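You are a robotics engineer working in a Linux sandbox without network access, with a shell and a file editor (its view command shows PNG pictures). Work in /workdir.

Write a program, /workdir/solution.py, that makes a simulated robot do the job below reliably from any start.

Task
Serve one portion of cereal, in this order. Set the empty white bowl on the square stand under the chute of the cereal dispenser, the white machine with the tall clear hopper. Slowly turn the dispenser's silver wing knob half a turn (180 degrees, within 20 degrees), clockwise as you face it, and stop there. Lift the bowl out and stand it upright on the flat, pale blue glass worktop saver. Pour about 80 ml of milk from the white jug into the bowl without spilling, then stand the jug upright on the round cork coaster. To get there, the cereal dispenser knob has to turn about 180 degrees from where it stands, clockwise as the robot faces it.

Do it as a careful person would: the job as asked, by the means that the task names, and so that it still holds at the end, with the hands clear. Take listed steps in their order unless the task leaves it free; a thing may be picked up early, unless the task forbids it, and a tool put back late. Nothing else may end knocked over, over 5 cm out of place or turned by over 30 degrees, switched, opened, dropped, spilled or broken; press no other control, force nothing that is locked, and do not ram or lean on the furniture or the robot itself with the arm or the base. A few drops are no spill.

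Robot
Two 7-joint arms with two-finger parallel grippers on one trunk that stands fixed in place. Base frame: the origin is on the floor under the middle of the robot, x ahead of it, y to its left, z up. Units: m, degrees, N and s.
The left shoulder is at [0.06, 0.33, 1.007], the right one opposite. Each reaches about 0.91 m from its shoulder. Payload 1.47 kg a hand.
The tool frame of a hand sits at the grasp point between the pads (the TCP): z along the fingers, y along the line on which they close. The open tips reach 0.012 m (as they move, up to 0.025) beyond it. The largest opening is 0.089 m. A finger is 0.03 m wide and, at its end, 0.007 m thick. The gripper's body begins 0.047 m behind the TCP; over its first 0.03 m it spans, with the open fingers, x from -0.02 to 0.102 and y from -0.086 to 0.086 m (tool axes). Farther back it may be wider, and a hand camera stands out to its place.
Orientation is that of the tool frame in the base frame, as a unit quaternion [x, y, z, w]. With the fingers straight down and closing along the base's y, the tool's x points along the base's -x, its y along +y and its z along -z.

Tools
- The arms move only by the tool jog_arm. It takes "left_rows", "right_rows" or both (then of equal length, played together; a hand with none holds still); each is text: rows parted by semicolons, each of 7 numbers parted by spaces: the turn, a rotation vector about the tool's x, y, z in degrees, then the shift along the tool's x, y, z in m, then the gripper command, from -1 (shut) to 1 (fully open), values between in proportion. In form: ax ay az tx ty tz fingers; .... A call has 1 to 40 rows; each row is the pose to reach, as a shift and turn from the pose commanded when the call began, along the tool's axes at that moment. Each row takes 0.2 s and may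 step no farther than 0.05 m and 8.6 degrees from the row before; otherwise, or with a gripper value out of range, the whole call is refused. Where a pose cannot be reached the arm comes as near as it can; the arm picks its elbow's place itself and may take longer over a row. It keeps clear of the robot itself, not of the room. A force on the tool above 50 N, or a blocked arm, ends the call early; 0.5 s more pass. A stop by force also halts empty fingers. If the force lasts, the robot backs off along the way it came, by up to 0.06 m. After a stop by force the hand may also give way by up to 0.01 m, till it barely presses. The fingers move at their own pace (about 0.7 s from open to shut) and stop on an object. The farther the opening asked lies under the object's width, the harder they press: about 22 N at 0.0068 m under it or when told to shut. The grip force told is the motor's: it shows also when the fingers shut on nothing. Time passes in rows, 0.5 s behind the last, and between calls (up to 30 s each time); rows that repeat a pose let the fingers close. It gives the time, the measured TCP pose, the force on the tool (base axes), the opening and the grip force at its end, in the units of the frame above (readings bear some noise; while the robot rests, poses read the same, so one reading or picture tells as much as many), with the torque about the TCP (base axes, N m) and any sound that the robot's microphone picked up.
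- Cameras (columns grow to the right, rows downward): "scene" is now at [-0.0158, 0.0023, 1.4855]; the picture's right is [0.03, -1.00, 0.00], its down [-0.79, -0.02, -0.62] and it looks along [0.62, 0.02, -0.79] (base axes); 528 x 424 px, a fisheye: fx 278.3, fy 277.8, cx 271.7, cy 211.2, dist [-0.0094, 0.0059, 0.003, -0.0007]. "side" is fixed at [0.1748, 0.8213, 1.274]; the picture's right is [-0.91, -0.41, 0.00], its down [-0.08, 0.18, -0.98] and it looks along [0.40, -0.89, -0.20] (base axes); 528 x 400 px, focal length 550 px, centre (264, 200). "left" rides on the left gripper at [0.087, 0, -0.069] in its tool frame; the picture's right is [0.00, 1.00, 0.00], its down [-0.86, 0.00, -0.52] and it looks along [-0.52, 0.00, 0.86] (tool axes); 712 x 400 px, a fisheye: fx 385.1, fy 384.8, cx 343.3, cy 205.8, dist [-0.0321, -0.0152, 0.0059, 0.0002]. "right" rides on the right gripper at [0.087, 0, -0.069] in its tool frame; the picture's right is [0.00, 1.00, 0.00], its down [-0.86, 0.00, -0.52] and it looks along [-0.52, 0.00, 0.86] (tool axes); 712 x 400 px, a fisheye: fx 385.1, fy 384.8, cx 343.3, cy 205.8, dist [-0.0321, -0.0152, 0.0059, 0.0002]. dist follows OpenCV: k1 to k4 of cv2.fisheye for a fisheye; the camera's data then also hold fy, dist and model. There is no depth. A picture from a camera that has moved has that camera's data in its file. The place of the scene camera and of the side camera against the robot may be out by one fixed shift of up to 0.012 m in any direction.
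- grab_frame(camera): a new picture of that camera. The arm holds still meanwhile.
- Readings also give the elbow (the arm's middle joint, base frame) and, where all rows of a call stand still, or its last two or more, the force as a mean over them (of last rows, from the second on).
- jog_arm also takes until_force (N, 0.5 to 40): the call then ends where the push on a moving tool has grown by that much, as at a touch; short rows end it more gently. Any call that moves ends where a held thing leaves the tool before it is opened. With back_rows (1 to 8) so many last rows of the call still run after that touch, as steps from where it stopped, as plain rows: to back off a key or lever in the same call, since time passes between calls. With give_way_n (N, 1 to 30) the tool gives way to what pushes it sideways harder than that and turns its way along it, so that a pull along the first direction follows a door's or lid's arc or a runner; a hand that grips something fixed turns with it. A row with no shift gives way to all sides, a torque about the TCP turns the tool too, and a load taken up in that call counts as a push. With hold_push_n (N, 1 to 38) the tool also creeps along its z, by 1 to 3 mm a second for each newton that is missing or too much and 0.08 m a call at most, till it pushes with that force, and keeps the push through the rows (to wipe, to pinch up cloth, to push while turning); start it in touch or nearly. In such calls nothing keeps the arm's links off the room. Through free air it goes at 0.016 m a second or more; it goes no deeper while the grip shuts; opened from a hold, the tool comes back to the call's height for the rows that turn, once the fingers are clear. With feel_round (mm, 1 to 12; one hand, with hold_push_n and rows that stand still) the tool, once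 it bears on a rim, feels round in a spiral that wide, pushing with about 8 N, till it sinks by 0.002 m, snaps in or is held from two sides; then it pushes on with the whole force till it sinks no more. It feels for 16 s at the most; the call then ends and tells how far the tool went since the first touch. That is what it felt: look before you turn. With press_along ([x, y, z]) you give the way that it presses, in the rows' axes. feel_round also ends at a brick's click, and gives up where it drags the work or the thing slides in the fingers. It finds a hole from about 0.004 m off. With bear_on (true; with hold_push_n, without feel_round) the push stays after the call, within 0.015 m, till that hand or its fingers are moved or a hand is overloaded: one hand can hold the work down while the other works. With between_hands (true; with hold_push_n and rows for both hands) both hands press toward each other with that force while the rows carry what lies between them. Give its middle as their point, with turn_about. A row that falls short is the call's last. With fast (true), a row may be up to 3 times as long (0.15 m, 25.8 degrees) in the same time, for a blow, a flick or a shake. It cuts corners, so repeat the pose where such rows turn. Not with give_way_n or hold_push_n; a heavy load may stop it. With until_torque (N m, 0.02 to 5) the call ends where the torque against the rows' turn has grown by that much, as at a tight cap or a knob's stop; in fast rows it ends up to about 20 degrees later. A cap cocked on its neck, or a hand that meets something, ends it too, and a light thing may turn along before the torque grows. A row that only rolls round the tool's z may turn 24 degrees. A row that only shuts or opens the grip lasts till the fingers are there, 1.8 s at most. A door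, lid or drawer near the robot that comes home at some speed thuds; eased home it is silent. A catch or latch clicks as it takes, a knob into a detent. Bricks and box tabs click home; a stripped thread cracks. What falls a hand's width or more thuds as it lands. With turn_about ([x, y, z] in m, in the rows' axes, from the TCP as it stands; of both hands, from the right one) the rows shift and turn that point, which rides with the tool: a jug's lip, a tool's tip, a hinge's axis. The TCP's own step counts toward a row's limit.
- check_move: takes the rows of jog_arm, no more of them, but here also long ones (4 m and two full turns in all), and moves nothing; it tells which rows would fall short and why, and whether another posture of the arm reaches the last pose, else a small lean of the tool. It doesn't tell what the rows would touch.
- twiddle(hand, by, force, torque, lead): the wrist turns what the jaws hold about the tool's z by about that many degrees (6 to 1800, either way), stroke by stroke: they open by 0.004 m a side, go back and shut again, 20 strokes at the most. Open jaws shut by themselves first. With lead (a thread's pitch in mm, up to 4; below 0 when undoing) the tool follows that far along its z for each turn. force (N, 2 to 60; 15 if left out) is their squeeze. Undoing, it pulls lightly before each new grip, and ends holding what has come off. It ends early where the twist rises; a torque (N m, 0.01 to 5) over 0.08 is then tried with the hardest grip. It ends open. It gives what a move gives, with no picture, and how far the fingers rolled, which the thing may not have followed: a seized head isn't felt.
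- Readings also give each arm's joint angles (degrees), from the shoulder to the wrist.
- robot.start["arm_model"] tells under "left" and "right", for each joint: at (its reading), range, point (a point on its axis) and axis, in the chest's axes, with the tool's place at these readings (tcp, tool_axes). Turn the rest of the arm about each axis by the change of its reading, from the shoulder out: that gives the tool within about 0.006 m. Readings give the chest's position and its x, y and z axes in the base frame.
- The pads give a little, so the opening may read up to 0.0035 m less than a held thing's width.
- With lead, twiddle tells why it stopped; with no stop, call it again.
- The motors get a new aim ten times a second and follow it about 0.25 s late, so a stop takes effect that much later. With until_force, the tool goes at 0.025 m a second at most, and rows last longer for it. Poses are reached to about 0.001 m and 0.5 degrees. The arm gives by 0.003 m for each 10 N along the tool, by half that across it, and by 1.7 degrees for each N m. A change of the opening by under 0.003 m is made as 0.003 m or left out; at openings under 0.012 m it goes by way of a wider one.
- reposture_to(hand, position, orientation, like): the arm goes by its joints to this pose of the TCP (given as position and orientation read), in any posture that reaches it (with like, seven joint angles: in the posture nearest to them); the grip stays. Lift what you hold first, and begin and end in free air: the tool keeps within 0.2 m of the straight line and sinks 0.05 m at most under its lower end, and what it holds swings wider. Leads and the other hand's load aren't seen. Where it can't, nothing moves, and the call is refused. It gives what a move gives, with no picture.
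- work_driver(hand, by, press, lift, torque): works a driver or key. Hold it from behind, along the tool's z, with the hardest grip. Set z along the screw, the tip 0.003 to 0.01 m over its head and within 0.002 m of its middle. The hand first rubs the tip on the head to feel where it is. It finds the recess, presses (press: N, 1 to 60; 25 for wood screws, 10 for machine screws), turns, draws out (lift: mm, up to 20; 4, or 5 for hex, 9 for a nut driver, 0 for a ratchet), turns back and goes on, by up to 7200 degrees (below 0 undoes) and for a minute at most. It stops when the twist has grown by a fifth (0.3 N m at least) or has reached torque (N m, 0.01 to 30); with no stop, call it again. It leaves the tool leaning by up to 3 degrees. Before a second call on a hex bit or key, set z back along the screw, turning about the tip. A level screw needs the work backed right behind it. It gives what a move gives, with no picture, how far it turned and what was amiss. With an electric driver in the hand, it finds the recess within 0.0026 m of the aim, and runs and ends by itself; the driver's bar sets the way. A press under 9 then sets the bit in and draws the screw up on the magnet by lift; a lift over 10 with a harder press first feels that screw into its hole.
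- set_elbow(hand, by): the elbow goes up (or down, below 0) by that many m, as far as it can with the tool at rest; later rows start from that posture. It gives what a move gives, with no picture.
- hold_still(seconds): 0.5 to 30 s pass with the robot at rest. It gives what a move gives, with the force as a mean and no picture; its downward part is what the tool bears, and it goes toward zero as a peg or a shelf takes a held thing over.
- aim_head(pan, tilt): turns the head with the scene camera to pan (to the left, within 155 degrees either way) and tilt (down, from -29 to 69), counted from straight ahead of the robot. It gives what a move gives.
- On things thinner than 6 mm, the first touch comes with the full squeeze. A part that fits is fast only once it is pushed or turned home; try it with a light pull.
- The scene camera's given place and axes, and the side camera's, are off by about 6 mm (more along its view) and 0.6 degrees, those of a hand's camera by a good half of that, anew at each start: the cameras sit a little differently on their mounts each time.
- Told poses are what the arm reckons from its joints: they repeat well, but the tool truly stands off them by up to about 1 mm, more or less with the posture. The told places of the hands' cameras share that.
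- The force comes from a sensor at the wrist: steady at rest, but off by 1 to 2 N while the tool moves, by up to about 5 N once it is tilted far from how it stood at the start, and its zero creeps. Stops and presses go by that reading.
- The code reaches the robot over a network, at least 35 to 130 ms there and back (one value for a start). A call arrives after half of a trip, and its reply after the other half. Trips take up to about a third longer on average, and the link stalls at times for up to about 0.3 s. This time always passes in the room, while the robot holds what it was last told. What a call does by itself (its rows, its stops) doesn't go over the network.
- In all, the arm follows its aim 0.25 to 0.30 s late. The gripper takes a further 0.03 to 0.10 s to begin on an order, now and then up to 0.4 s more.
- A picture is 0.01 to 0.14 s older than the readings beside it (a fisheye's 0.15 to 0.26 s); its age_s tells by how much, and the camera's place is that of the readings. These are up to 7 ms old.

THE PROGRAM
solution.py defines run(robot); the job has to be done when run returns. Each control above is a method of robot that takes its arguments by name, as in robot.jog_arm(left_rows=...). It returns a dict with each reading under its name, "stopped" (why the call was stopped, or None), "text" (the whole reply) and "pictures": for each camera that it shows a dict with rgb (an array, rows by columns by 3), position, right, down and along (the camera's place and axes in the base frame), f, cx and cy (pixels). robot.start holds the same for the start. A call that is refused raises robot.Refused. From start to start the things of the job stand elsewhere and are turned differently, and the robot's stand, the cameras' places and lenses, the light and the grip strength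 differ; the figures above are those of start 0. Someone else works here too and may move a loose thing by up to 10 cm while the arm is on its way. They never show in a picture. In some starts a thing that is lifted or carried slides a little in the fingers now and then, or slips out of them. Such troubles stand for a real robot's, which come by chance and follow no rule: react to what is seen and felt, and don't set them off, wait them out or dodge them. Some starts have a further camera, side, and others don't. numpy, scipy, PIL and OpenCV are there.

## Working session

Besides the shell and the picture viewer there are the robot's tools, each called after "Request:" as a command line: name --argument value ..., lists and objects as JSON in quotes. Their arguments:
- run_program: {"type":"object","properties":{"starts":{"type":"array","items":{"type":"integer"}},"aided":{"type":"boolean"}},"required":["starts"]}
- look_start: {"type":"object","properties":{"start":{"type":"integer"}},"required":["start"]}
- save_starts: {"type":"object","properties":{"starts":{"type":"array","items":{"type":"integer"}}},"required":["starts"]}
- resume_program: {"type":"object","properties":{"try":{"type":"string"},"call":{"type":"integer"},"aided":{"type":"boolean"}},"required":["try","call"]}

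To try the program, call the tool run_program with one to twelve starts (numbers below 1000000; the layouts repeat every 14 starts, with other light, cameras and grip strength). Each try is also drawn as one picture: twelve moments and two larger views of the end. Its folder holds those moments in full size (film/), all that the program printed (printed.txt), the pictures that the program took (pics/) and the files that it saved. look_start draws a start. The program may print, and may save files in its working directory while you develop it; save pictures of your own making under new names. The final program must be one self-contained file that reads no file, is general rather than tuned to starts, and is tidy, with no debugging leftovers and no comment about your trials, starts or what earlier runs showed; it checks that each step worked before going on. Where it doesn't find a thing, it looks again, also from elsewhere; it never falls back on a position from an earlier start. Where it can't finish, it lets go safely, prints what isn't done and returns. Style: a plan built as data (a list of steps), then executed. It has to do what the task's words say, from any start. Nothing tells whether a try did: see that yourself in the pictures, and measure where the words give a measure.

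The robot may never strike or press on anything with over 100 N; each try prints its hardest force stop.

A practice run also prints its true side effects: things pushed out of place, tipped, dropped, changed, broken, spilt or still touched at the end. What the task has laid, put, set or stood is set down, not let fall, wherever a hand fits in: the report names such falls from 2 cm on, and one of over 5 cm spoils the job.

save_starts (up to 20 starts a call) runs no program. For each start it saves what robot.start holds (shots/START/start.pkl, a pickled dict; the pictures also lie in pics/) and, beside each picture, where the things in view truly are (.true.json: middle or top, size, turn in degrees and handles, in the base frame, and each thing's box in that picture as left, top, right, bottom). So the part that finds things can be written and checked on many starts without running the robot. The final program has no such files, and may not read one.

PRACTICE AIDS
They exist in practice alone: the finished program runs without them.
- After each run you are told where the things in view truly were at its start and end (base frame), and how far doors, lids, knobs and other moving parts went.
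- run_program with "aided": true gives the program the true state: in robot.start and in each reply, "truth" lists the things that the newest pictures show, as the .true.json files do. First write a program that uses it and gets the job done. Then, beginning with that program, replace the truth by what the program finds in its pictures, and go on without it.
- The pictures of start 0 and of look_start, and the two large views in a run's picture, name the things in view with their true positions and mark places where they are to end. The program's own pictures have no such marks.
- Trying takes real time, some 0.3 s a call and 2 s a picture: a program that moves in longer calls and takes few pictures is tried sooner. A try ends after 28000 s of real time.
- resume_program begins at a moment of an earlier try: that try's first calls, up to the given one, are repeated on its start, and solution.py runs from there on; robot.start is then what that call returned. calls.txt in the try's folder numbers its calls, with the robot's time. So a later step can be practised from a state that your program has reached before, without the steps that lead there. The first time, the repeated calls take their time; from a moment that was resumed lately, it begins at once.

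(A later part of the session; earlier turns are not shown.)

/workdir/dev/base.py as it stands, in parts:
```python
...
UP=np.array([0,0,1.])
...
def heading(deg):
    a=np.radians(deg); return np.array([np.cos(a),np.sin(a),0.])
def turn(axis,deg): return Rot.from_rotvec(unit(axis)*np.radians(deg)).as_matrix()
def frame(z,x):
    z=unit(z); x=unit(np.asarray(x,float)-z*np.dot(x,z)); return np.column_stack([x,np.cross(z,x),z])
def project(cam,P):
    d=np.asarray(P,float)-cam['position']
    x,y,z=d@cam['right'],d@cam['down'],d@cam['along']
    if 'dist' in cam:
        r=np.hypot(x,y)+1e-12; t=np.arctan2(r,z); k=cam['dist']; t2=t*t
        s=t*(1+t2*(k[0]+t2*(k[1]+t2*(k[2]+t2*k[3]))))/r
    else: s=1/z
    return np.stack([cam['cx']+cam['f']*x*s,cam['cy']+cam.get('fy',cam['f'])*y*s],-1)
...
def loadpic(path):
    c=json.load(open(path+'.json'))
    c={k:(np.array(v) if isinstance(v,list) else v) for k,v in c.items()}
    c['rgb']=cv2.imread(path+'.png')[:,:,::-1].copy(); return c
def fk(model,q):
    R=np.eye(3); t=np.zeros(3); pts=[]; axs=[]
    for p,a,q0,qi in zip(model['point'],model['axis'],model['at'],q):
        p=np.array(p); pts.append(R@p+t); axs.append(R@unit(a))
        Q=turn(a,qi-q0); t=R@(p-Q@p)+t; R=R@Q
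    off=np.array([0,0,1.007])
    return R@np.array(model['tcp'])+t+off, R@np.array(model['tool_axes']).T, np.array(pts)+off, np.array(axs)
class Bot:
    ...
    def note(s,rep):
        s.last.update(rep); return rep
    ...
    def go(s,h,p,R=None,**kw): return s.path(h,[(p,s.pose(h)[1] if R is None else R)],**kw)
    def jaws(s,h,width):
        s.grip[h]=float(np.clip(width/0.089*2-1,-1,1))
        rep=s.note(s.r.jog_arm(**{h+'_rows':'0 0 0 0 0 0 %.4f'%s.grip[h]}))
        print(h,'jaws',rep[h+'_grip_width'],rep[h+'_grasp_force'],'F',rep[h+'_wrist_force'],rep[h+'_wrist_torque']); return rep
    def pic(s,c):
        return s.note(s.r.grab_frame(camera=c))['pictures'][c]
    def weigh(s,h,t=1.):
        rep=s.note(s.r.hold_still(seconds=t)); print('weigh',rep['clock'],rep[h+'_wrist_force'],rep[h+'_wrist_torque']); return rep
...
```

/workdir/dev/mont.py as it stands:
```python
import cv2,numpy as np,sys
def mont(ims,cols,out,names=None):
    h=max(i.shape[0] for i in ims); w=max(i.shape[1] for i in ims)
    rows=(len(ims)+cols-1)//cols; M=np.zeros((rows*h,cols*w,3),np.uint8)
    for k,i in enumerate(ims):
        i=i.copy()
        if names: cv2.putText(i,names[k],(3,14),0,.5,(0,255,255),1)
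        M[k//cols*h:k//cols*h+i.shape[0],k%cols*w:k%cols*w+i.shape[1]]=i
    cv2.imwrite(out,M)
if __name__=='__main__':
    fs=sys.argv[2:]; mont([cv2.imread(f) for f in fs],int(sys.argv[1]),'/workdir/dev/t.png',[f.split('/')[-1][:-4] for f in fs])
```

View /workdir/dev/t.png

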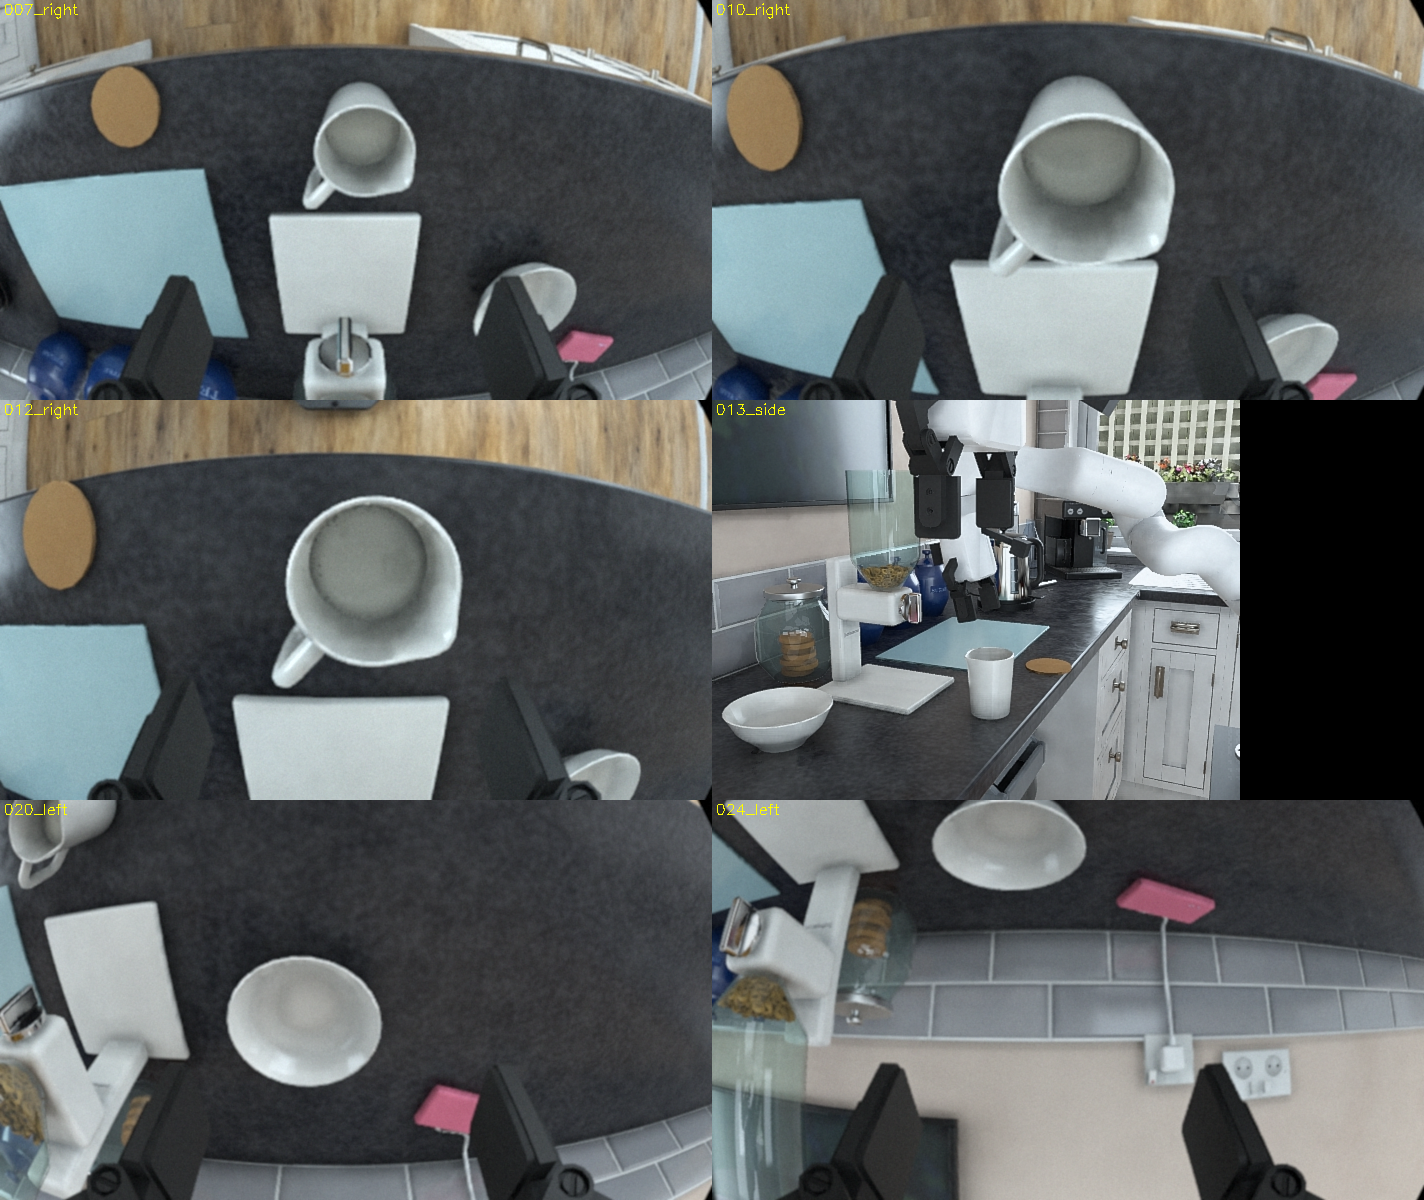

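```bash
cd /workdir; cat >> dev/base.py <<'E'
def ik(model,p,R,q0,rest=None,it=60):
    q=np.array(q0,float); lo,hi=np.array(model['range']).T
    for _ in range(it):
        t,Q,pts,axs=fk(model,q)
        e=np.r_[p-t,0.3*Rot.from_matrix(R@Q.T).as_rotvec()]
        J=np.vstack([np.cross(axs,t-pts).T,0.3*axs.T])
        Ji=J.T@np.linalg.inv(J@J.T+1e-4*np.eye(6)); dq=Ji@e
        if rest is not None: dq+=0.2*(np.eye(7)-Ji@J)@np.radians(np.array(rest)-q)
        dq*=min(1,0.3/(np.abs(dq).max()+1e-9))
        q=np.clip(q+np.degrees(dq),lo+3,hi-3)
    return q,np.linalg.norm(e)
def hand(head,pitch,roll=0):
    z=heading(head)*np.cos(np.radians(pitch))-UP*np.sin(np.radians(pitch))
    x=heading(head)*np.sin(np.radians(pitch))+UP*np.cos(np.radians(pitch))
    return frame(z,x)@turn(UP,roll)
E
cat > dev/t1.py <<'E'
exec(open('dev/base.py').read())
d=pickle.load(open('shots/0/start.pkl','rb')); M=d['arm_model']
rng=np.random.default_rng(0)
def sols(h,p,R):
    out=[]
    for k in range(25):
        lo,hi=np.array(M[h]['range']).T
        q,e=ik(M[h],np.array(p),R,rng.uniform(lo,hi)*.7)
        if e<1e-3: out.append((q,fk(M[h],q)[2]))
    for q,P in sorted(out,key=lambda a:-a[1][3][2])[:8]: print(h,q.round(),'elbow',P[3].round(2),'wrist',P[4].round(2))
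    print()
sols('left',[.653,.02,1.064],hand(0,0))
sols('right',[.653,.02,1.064],hand(0,0))
sols('right',[.52,-.5,.96],hand(20,25))
sols('left',[.66,.07,.96],hand(-50,45))
E
python3 dev/t1.py
```

```text
left [  20.   14.   19.  116. -131.   55.  140.] elbow [0.17 0.27 1.28] wrist [0.41 0.07 1.12]
left [   7.   16.   33.  116. -132.   57.  138.] elbow [0.18 0.29 1.28] wrist [0.41 0.07 1.12]
left [ -97.  -21.  129.  113. -125.   41.  152.] elbow [0.12 0.2  1.27] wrist [0.41 0.06 1.13]
left [ -17.   24.   61.  117. -137.   65.  131.] elbow [0.21 0.33 1.26] wrist [0.41 0.08 1.11]
left [ -86.  -29.  114.  112. -123.   33.  158.] elbow [0.1  0.16 1.25] wrist [0.41 0.05 1.13]
left [ 52.  36.  -9. 106.  54. -61. -27.] elbow [0.2  0.17 1.21] wrist [ 0.41 -0.01  1.  ]
left [ 23.  40.  30. 102.  46. -73. -42.] elbow [0.26 0.22 1.2 ] wrist [ 0.41 -0.03  1.01]
left [ 83.  47. -49. 110.  58. -43.  -7.] elbow [0.13 0.1  1.18] wrist [0.41 0.01 0.99]

right [  34.   18.    8.  110. -126.   55.  138.] elbow [ 0.17 -0.25  1.27] wrist [ 0.41 -0.03  1.12]
right [  45.   18.   -4.  110. -125.   52.  140.] elbow [ 0.16 -0.23  1.27] wrist [ 0.41 -0.03  1.12]
right [-162.  -19. -154.  111. -128.   59.  136.] elbow [ 0.19 -0.26  1.27] wrist [ 0.41 -0.03  1.12]
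right [  92.   33.  -62.  107. -115.   33.  153.] elbow [ 0.1  -0.15  1.24] wrist [ 0.41 -0.01  1.13]
right [ -87.  -34.  116.  106. -115.   32.  153.] elbow [ 0.1  -0.15  1.24] wrist [ 0.41 -0.01  1.13]
right [-125.  -41.  172.   96.   60.  -60.  -33.] elbow [ 0.2  -0.15  1.19] wrist [0.41 0.06 1.  ]
right [ 73.  45. -33.  98.  66. -49. -24.] elbow [ 0.16 -0.11  1.18] wrist [0.41 0.05 0.99]
right [ 79.  48. -42.  99.  68. -44. -20.] elbow [ 0.14 -0.1   1.17] wrist [0.41 0.05 0.99]

right [ -14.   -7.  -22.  143.   94.   47. -131.] elbow [ 0.07 -0.35  1.3 ] wrist [ 0.31 -0.52  1.11]
right [ -60.   -7.   23.  143.   96.   52. -131.] elbow [ 0.08 -0.33  1.3 ] wrist [ 0.31 -0.52  1.11]
right [-145.   18.  113.  143.   88.   33. -131.] elbow [ 0.03 -0.41  1.29] wrist [ 0.31 -0.52  1.11]
right [-10.  25. -44. 131. -79. -74.  35.] elbow [ 0.21 -0.39  1.26] wrist [ 0.3  -0.63  1.01]
right [-103.   32.   57.  131. -102.  -36.   35.] elbow [ 0.06 -0.52  1.24] wrist [ 0.3  -0.63  1.01]
right [  76.  -33. -122.  131. -102.  -36.   36.] elbow [ 0.06 -0.52  1.24] wrist [ 0.3  -0.63  1.01]
right [ 52. -57. -82. 151.  20.  -0. -86.] elbow [-0.05 -0.55  1.18] wrist [ 0.28 -0.51  1.06]
right [ 52. -58. -84. 152.   9.  -1. -77.] elbow [-0.05 -0.56  1.17] wrist [ 0.28 -0.51  1.05]

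left [ 34.  18. -14. 109.  66.  26. -83.] elbow [0.18 0.26 1.27] wrist [0.49 0.16 1.13]
left [ 35.  18. -15. 109.  67.  26. -83.] elbow [0.18 0.26 1.27] wrist [0.49 0.16 1.13]
left [ 43.  19. -24. 109.  70.  28. -84.] elbow [0.18 0.25 1.27] wrist [0.49 0.16 1.13]
left [ 50.  20. -33. 109.  73.  31. -85.] elbow [0.17 0.24 1.27] wrist [0.49 0.16 1.13]
left [ 58.  23. -42. 108.  77.  34. -87.] elbow [0.17 0.22 1.26] wrist [0.49 0.16 1.13]
left [ 66.  26. -53. 108.  81.  39. -88.] elbow [0.16 0.2  1.26] wrist [0.49 0.16 1.13]
left [ 66.  27. -54. 108.  82.  39. -88.] elbow [0.16 0.2  1.25] wrist [0.49 0.16 1.13]
left [-32.  29.  57. 115.   7.  10. -43.] elbow [0.22 0.38 1.25] wrist [0.48 0.2  1.1 ]
```

```bash
cd /workdir; cat >> dev/base.py <<'E'
def repost(b,h,p,R,like):
    q,e=ik(b.r.start['arm_model'][h] if 'arm_model' in b.r.start else MODEL[h],np.array(p,float),R,like,like)
    rep=b.note(b.r.reposture_to(hand=h,position=[float(x) for x in p],orientation=Rot.from_matrix(R).as_quat().tolist(),like=q.tolist()))
    print('repost',h,rep['clock'],q.round(),e,rep[h+'_joint angles'],rep[h+'_position'],rep['stopped'])
E
cat > dev/e2.py <<'E'
def run(robot):
    b=Bot(robot)
    b.go('right',[0.35,-0.4,1.25])
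    # gripper in profile before the side camera
    repost(b,'left',[0.36,0.45,1.17],hand(-66+90,90),[30,0,0,90,0,90,20]); b.pic('side')
    b.go('left',[0.36,0.45,1.17],hand(-66,90)); b.pic('side')
    b.jaws('left',0.07); b.pic('side'); b.jaws('left',0.004); b.pic('side'); b.pic('left'); b.jaws('left',0.089)
    repost(b,'left',[0.45,0.25,1.15],hand(-70,20),[0,10,0,120,90,60,-120])
    b.go('left',[0.50,0.17,1.0],hand(-80,5)); b.pic('left')
    b.go('left',[0.58,0.14,1.03],hand(-45,0)); b.pic('left')
    b.go('left',[0.5,0.25,1.05],hand(-30,0))
    b.go('left',[0.58,0.26,0.99],hand(0,10)); b.pic('left')
    b.go('left',[0.5,0.4,1.2],hand(0,30))
    repost(b,'right',[0.42,-0.25,1.15],hand(50,20),[0,10,0,120,-90,60,120])
    b.go('right',[0.44,-0.08,1.0],hand(51,10)); b.pic('right')
    b.go('right',[0.45,-0.08,1.12],hand(30,10))
    b.go('right',[0.58,0.02,1.12],hand(0,10)); b.pic('right')
    b.go('right',[0.45,-0.2,1.15],hand(30,10))
    for i in range(8):
        rep=b.weigh('right',4); print(rep['right_mean force'],rep['left_mean force'])
E
cat dev/base.py dev/e2.py > solution.py
```

```text
(no output)
```

Request:
run_program --starts '[0]' --aided true

```text
start 0: the program ran to its end; ended at 77 s after 35 calls; force stops 0; side effects: none; picture: runs/003_start0/film.png
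truly, at the start (base frame, m): cereal bowl middle [0.741, 0.258, 0.933], turned -176.0 degrees; cereal dispenser stand top [0.705, 0.02, 0.916], turned -90.0 degrees; cereal dispenser knob middle [0.662, 0.02, 1.064], turned to 0.0 degrees (shut 0.0, open 360.0); glass worktop saver middle [0.71, -0.33, 0.907], turned -88.0 degrees; milk jug middle [0.523, 0.021, 0.955], turned -39.0 degrees; cork coaster middle [0.485, -0.222, 0.908], turned -111.0 degrees
truly, at the end (base frame, m): cereal bowl middle [0.741, 0.258, 0.933], turned -176.0 degrees; cereal dispenser stand top [0.705, 0.02, 0.916], turned -90.0 degrees; cereal dispenser knob middle [0.662, 0.02, 1.064], turned to 0.0 degrees (shut 0.0, open 360.0); glass worktop saver middle [0.71, -0.33, 0.907], turned -88.0 degrees; milk jug middle [0.523, 0.021, 0.955], turned -39.0 degrees; cork coaster middle [0.485, -0.222, 0.908], turned -111.0 degrees; cereal dispenser middle [0.72, 0.02, 1.1], turned -90.0 degrees
truly, parts that move: cereal dispenser knob turns from 0 (shut) to 360 (open) degrees: 0 at the start, 0 to 0 on the way, 0 at the end
0.01, 0.05, 0.0]
left jaws 0.004 0.1 F [0.1, 0.0, 0.0] [-0.02, 0.02, 0.0]
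left jaws 0.0888 0.1 F [0.2, -0.1, 0.1] [0.0, 0.04, 0.0]
repost left 16.4 [ -10.  -27.  -10.  135.   67.   82. -107.] 8.470971370083899e-05 [-9.0, -26.7, -11.0, 135.1, 66.5, 81.2, -106.7] [0.4502, 0.2503, 1.1494] None
left t 18.1 at [0.5004 0.1689 1.0011] err 0.0016 0.3 q [-0.8, 5.2, -10.4, 135.0, 86.4, 87.6, -140.3] F [2.1, -0.7, 0.4] [0.06, 0.04, -0.26] w 0.0888
left t 20.0 at [0.5801 0.141  1.0301] err 0.0010 0.2 q [8.1, -2.8, -1.0, 141.6, 134.4, 58.7, -151.8] F [1.8, -1.5, 0.3] [0.01, 0.03, -0.02] w 0.0888
left t 21.6 at [0.4986 0.2498 1.0495] err 0.0015 0.2 q [2.4, -29.7, -5.1, 161.7, 136.0, 50.1, -151.0] F [1.6, -1.5, -0.1] [0.0, 0.0, 0.09] w 0.0888
left t 24.1 at [0.5813 0.2604 0.9892] err 0.0016 0.4 q [-69.9, -53.9, 83.6, 144.1, 175.7, 32.0, -122.6] F [0.9, -1.0, -0.3] [0.01, 0.0, 0.17] w 0.0888
left t 26.4 at [0.5008 0.4006 1.2013] err 0.0016 0.3 q [-40.8, -44.7, 21.9, 139.3, 58.8, 34.7, -52.0] F [0.3, -0.8, 0.2] [0.04, 0.05, 0.1] w 0.0888
repost right 32.0 [  16.  -23.  -38.  135. -114.  -58.   72.] 0.0002827865720421581 [14.5, -23.1, -37.1, 135.2, -114.0, -58.4, 71.4] [0.4198, -0.2499, 1.1502] None
right t 33.9 at [ 0.4401 -0.0799  1.001 ] err 0.0010 0.2 q [37.9, 8.3, -27.1, 161.2, -41.8, -73.9, 10.7] F [0.7, 0.1, 0.1] [-0.03, 0.03, 0.07] w 0.0888
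right t 35.5 at [ 0.4503 -0.0796  1.1196] err 0.0006 0.1 q [38.7, -24.4, 0.4, 163.5, 13.9, -39.8, -9.1] F [0.7, 0.3, 0.4] [-0.05, 0.07, 0.01] w 0.0888
right t 37.1 at [0.5795 0.0204 1.1201] err 0.0006 0.1 q [38.0, 25.8, 23.4, 100.4, 73.0, -64.5, -57.1] F [0.6, 0.3, 0.4] [-0.02, 0.07, -0.05] w 0.0888
right t 39.5 at [ 0.4494 -0.2002  1.1491] err 0.0011 0.2 q [42.9, -50.9, -27.5, 169.3, -3.2, -20.6, -18.6] F [0.6, 0.4, 0.4] [-0.06, 0.06, 0.0] w 0.0888
weigh 44.1 [0.6, 0.5, 0.3] [-0.04, 0.05, -0.02]
[0.47, 0.41, 0.36] [0.58, -1.14, 0.01]
weigh 48.8 [0.5, 0.5, 0.5] [-0.06, 0.07, -0.03]
[0.48, 0.43, 0.34] [0.56, -1.13, 0.03]
weigh 53.4 [0.4, 0.6, 0.3] [-0.05, 0.04, -0.04]
[0.46, 0.48, 0.34] [0.54, -1.13, 0.05]
weigh 58.0 [0.5, 0.4, 0.3] [-0.05, 0.05, -0.02]
[0.48, 0.49, 0.37] [0.52, -1.15, 0.05]
weigh 62.7 [0.4, 0.5, 0.3] [-0.05, 0.05, -0.04]
[0.46, 0.53, 0.37] [0.51, -1.18, 0.02]
weigh 67.3 [0.5, 0.6, 0.2] [-0.04, 0.03, -0.04]
[0.48, 0.52, 0.37] [0.52, -1.18, 0.0]
weigh 71.9 [0.5, 0.4, 0.3] [-0.05, 0.04, -0.02]
[0.47, 0.54, 0.38] [0.53, -1.21, 0.0]
weigh 76.6 [0.5, 0.4, 0.5] [-0.05, 0.07, -0.02]
[0.47, 0.53, 0.38] [0.52, -1.22, 0.0]
```

```bash
cd /workdir/runs/003_start0/pics; ls *.png | tr '\n' ' '; python3 /workdir/dev/mont.py 2 $(ls *.png | grep -v ^000)
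```

```text
000_left.png 000_right.png 000_scene.png 000_side.png 004_side.png 006_side.png 008_side.png 011_side.png 012_left.png 017_left.png 019_left.png 023_left.png 028_right.png 032_right.png 
```

View /workdir/dev/t.png

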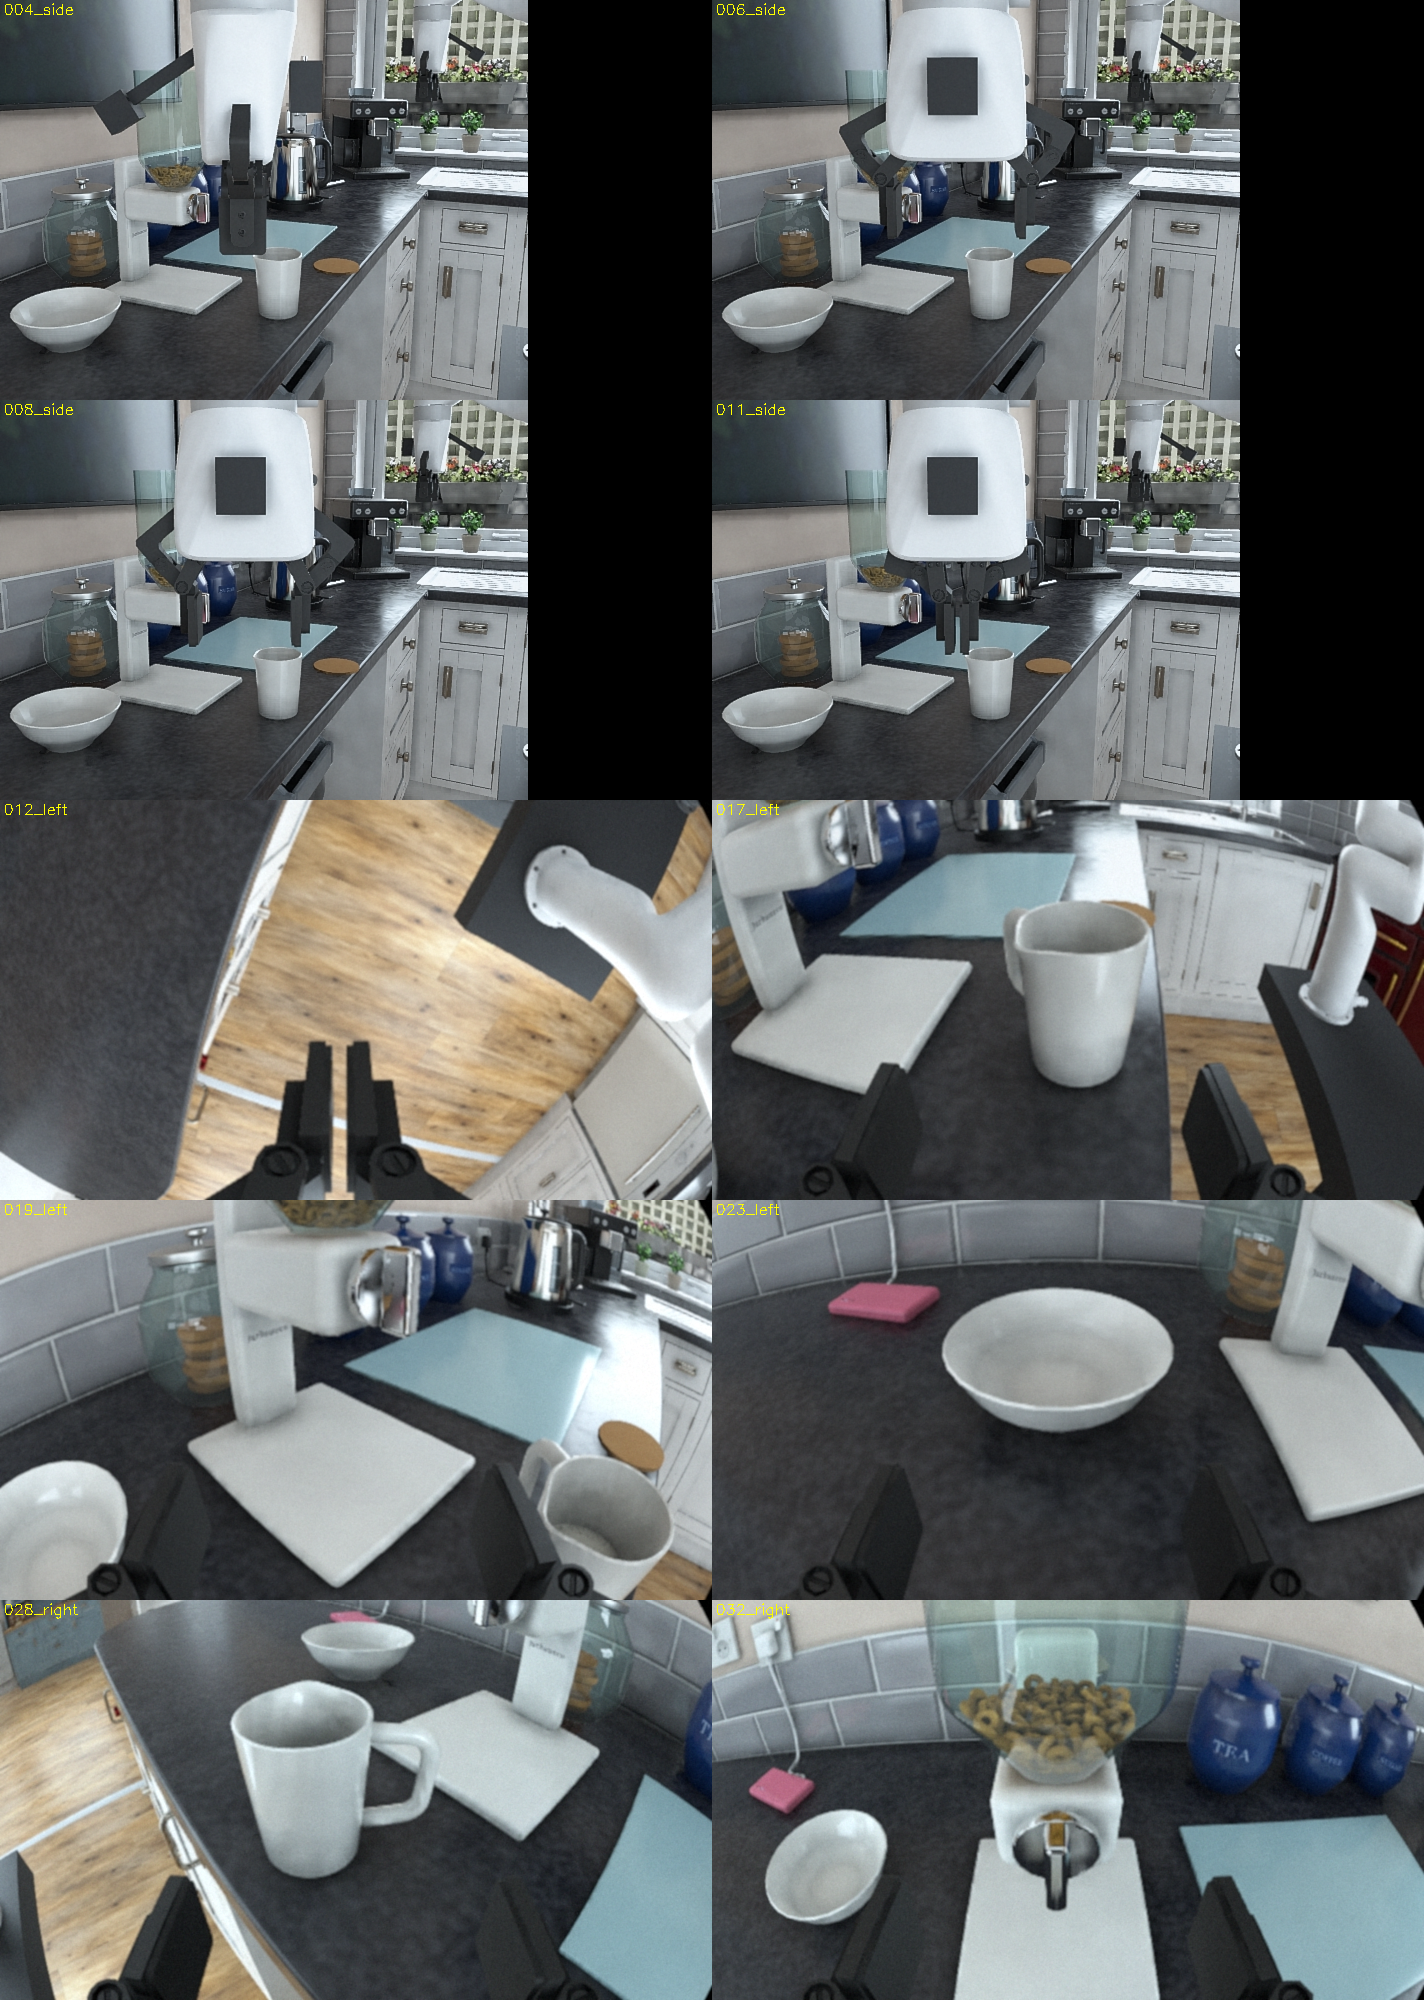

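```bash
cd /workdir; cat > dev/t2.py <<'E'
exec(open('dev/base.py').read())
from mont import mont
def ortho(cam,o,ex,ey,xr,yr,s=3000):
    xs=np.arange(xr[0],xr[1],1/s); ys=np.arange(yr[1],yr[0],-1/s)
    X,Y=np.meshgrid(xs,ys); P=np.array(o)+X[...,None]*ex+Y[...,None]*ey
    uv=project(cam,P).astype(np.float32)
    im=cv2.remap(cam['rgb'][:,:,::-1].copy(),uv[...,0],uv[...,1],cv2.INTER_CUBIC)
    for k in range(int(np.ceil(xr[0]*100)),int(xr[1]*100)+1):
        for j in range(int(np.ceil(yr[0]*100)),int(yr[1]*100)+1):
            u,v=int(round((k/100-xr[0])*s)),int(round((yr[1]-j/100)*s))
            cv2.circle(im,(u,v),3 if k%5==0 and j%5==0 else 1,(0,0,255) if k and j else (0,255,0),-1)
    return im
if __name__=='__main__':
    P='runs/003_start0/pics/'
    T=[.36,.45,1.17]
    a=ortho(loadpic(P+'004_side'),T,hand(24,90)[:,0],UP,(-.08,.12),(-.04,.16),2200)
    b=ortho(loadpic(P+'006_side'),T,hand(-66,90)[:,1],UP,(-.1,.1),(-.04,.16),2200)
    c=ortho(loadpic(P+'011_side'),T,hand(-66,90)[:,1],UP,(-.1,.1),(-.04,.16),2200)
    d=ortho(loadpic(P+'028_right'),[.523,.021,.905],heading(-39),UP,(-.1,.1),(-.04,.16),2200)
    e=ortho(loadpic(P+'019_left'),[.7,.02,1.0],-heading(0),UP,(-.12,.08),(-.1,.1),2200)
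    f=ortho(loadpic('runs/002_start0/pics/012_right'),[.523,.021,1.005],heading(-39),heading(51),(-.1,.1),(-.1,.1),2200)
    mont([a,b,c,d,e,f],3,'dev/t.png')
E
PYTHONPATH=dev python3 dev/t2.py
```

```text
Traceback (most recent call last):
  File "/workdir/dev/t2.py", line 1, in <module>
    exec(open('dev/base.py').read())
    ~~~~^^^^^^^^^^^^^^^^^^^^^^^^^^^^
  File "<string>", line 1, in <module>
ModuleNotFoundError: No module named 'cv2'
```

View /workdir/dev/t.png

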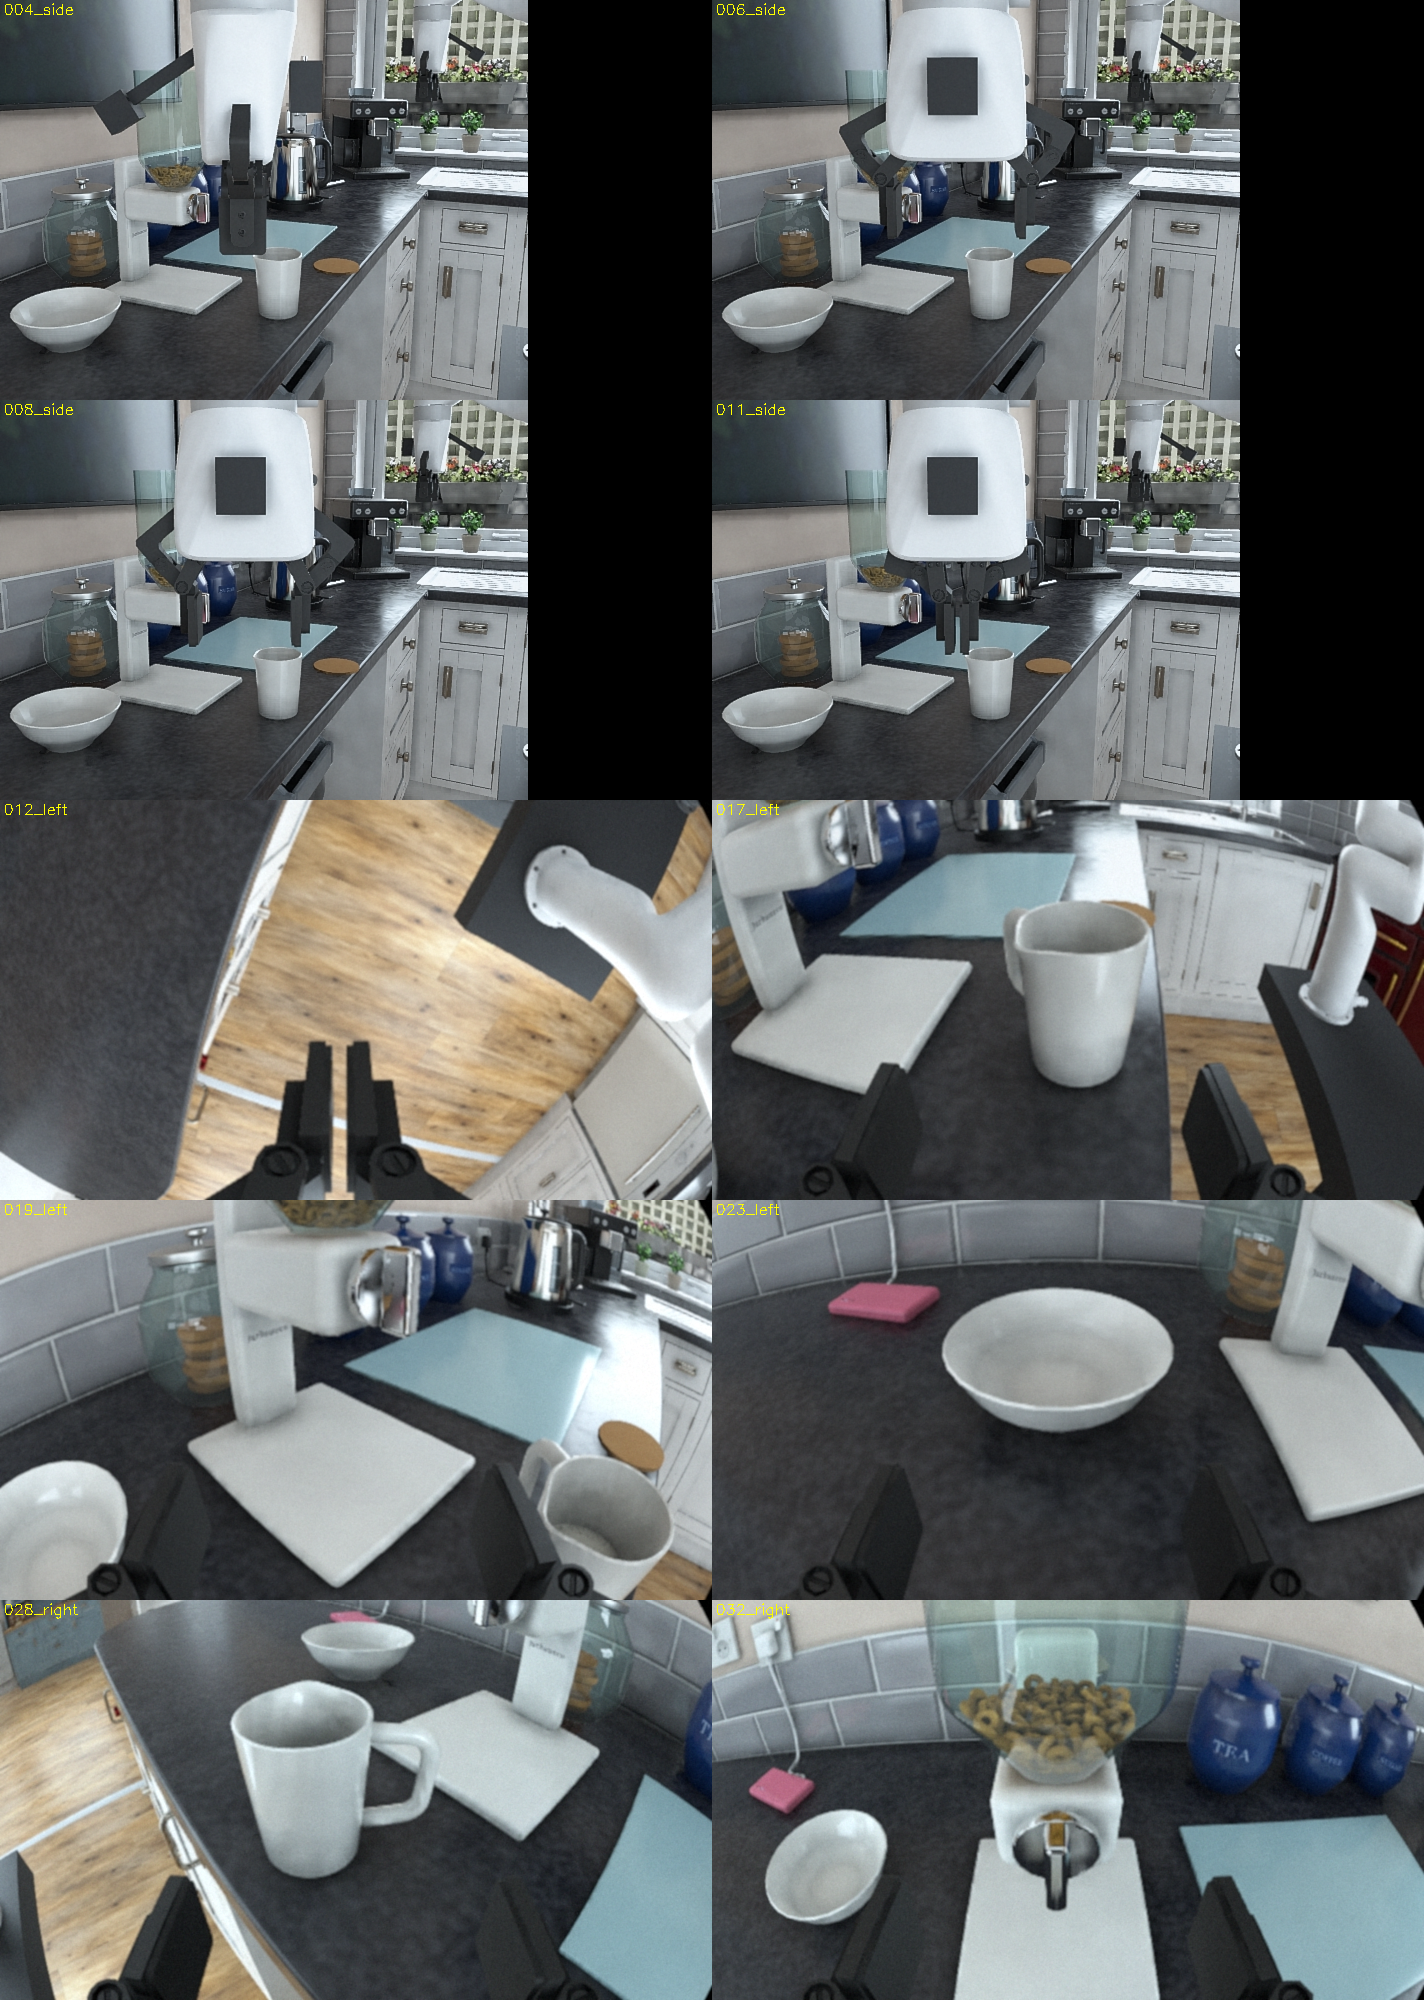

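```bash
cd /workdir; python3 dev/t2.py && echo ok
```

```text
ok
```

View /workdir/dev/t.png

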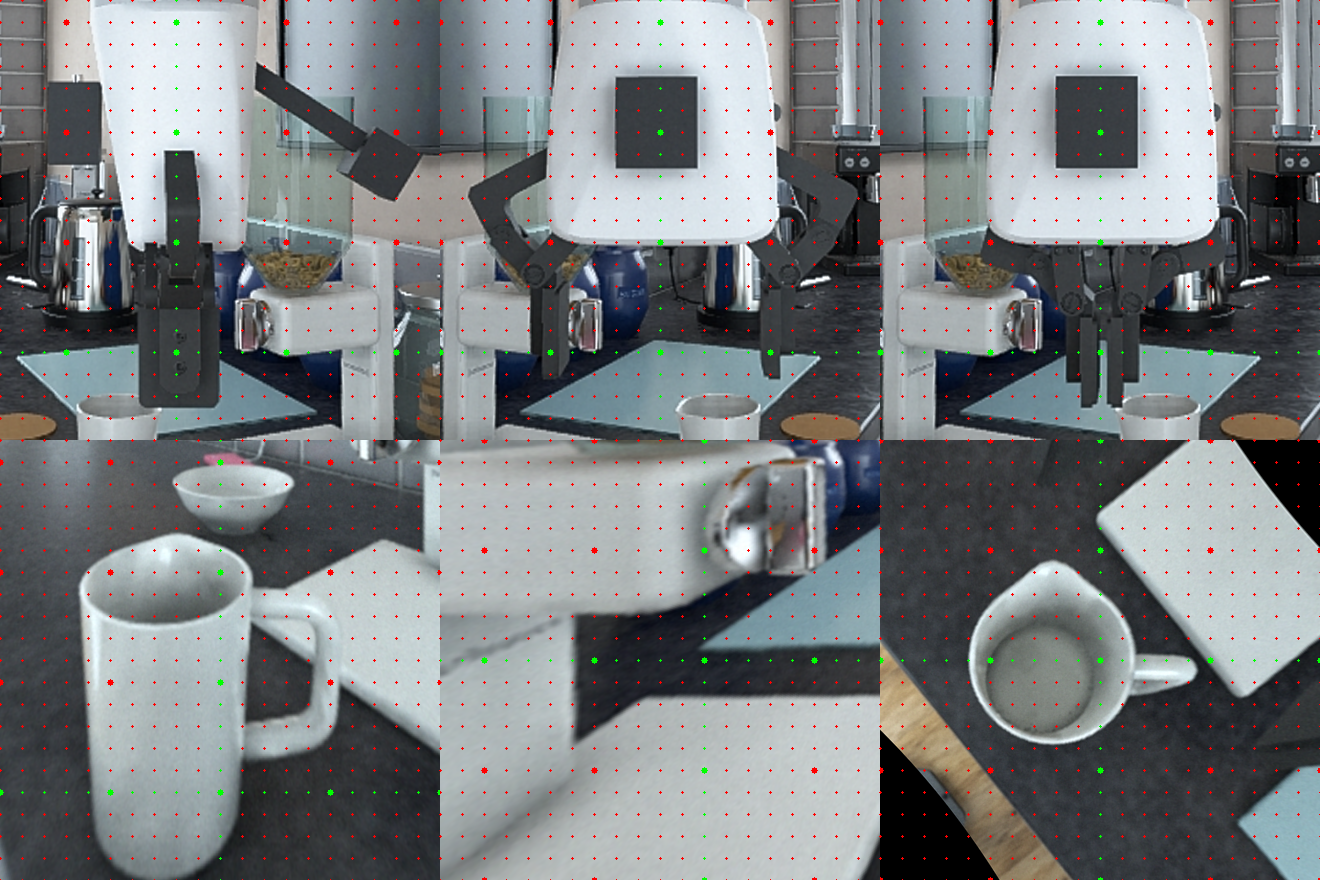

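```bash
cd /workdir; cat > dev/t3.py <<'E'
exec(open('dev/base.py').read())
from mont import mont
def overlay(cam,curves,box,s=4):
    u0,v0,u1,v1=box
    im=cv2.resize(cam['rgb'][v0:v1,u0:u1,::-1],None,fx=s,fy=s,interpolation=cv2.INTER_CUBIC)
    for C in curves:
        uv=(project(cam,C)-[u0,v0]+.5)*s-.5
        cv2.polylines(im,[np.round(uv*8).astype(np.int32)],False,(0,0,255),1,cv2.LINE_AA,3)
    return im
def circ(c,r,z):
    a=np.linspace(0,2*np.pi,60); return np.c_[c[0]+r*np.cos(a),c[1]+r*np.sin(a),z+0*a]
if __name__=='__main__':
    # silhouette support: largest radius at each height that stays inside the white blob
    from scipy.optimize import least_squares
    for f,B in (('shots/0/pics/000_side',(.741,.258)),('runs/003_start0/pics/028_right',(.741,.258)),('shots/8/pics/000_side',(.551,.327)),('shots/5/pics/000_side',None)):
        if B is None: continue
        cam=loadpic(f); g=cv2.GaussianBlur(cam['rgb'].mean(2).astype(np.float32),(0,0),.5)
        from scipy.ndimage import map_coordinates as mc
        # align on rim
        best=None
        for dx in np.arange(-.03,.03,.001):
          for dy in np.arange(-.03,.03,.001):
            c=(B[0]+dx,B[1]+dy); i=project(cam,circ(c,.0735,.962)); o=project(cam,circ(c,.078,.962))
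            s=(mc(g,i.T[::-1],order=1)-mc(g,o.T[::-1],order=1)).mean()
            if best is None or s>best[0]: best=(s,c)
        c=best[1]; out=[]
        for z in np.arange(0,.058,.004):
            for r in np.arange(.02,.08,.0005):
                if np.percentile(mc(g,project(cam,circ(c,r,.905+z)).T[::-1],order=1),4)<85: break
            out.append(round(r*1000,1))
        print(f,np.round(c,3),[float(x) for x in out])
    def box(x0,x1,y0,y1,z0,z1):
        L=[]
        for z in(z0,z1): L.append(np.array([[x0,y0,z],[x1,y0,z],[x1,y1,z],[x0,y1,z],[x0,y0,z]]))
        for x in(x0,x1):
            for y in(y0,y1): L.append(np.array([[x,y,z0],[x,y,z1]]))
        return [np.vstack([np.linspace(a,b,10) for a,b in zip(l[:-1],l[1:])]) for l in L]
    y=.02
    C=box(.62,.82,y-.085,y+.085,.905,.916)+box(.787,.817,y-.025,y+.025,.916,1.13)+box(.675,.787,y-.03,y+.03,1.035,1.093)+box(.645,.666,y-.005,y+.005,1.039,1.089)+[circ((.715,y),.057,1.295),circ((.715,y),.057,1.15)]
    P='runs/003_start0/pics/'
    mont([overlay(loadpic(P+'019_left'),C,(170,0,500,400),1.5),overlay(loadpic(P+'032_right'),C,(180,0,510,400),1.5),overlay(loadpic('shots/0/pics/000_side'),C,(80,50,280,330),2.1)],3,'dev/t.png')
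E
python3 dev/t3.py
```

```text
shots/0/pics/000_side [0.746 0.254] [20.0, 22.0, 29.5, 36.0, 43.0, 50.0, 56.0, 60.5, 63.5, 65.5, 67.5, 69.5, 72.0, 74.5, 76.5]
runs/003_start0/pics/028_right [0.733 0.252] [20.0, 20.0, 20.0, 28.0, 36.5, 45.5, 54.0, 59.0, 62.5, 65.0, 66.5, 69.0, 71.0, 73.5, 76.0]
shots/8/pics/000_side [0.548 0.325] [24.0, 35.0, 38.5, 42.5, 46.0, 50.0, 55.0, 59.0, 61.5, 64.0, 66.0, 68.0, 70.0, 72.5, 74.5]
```

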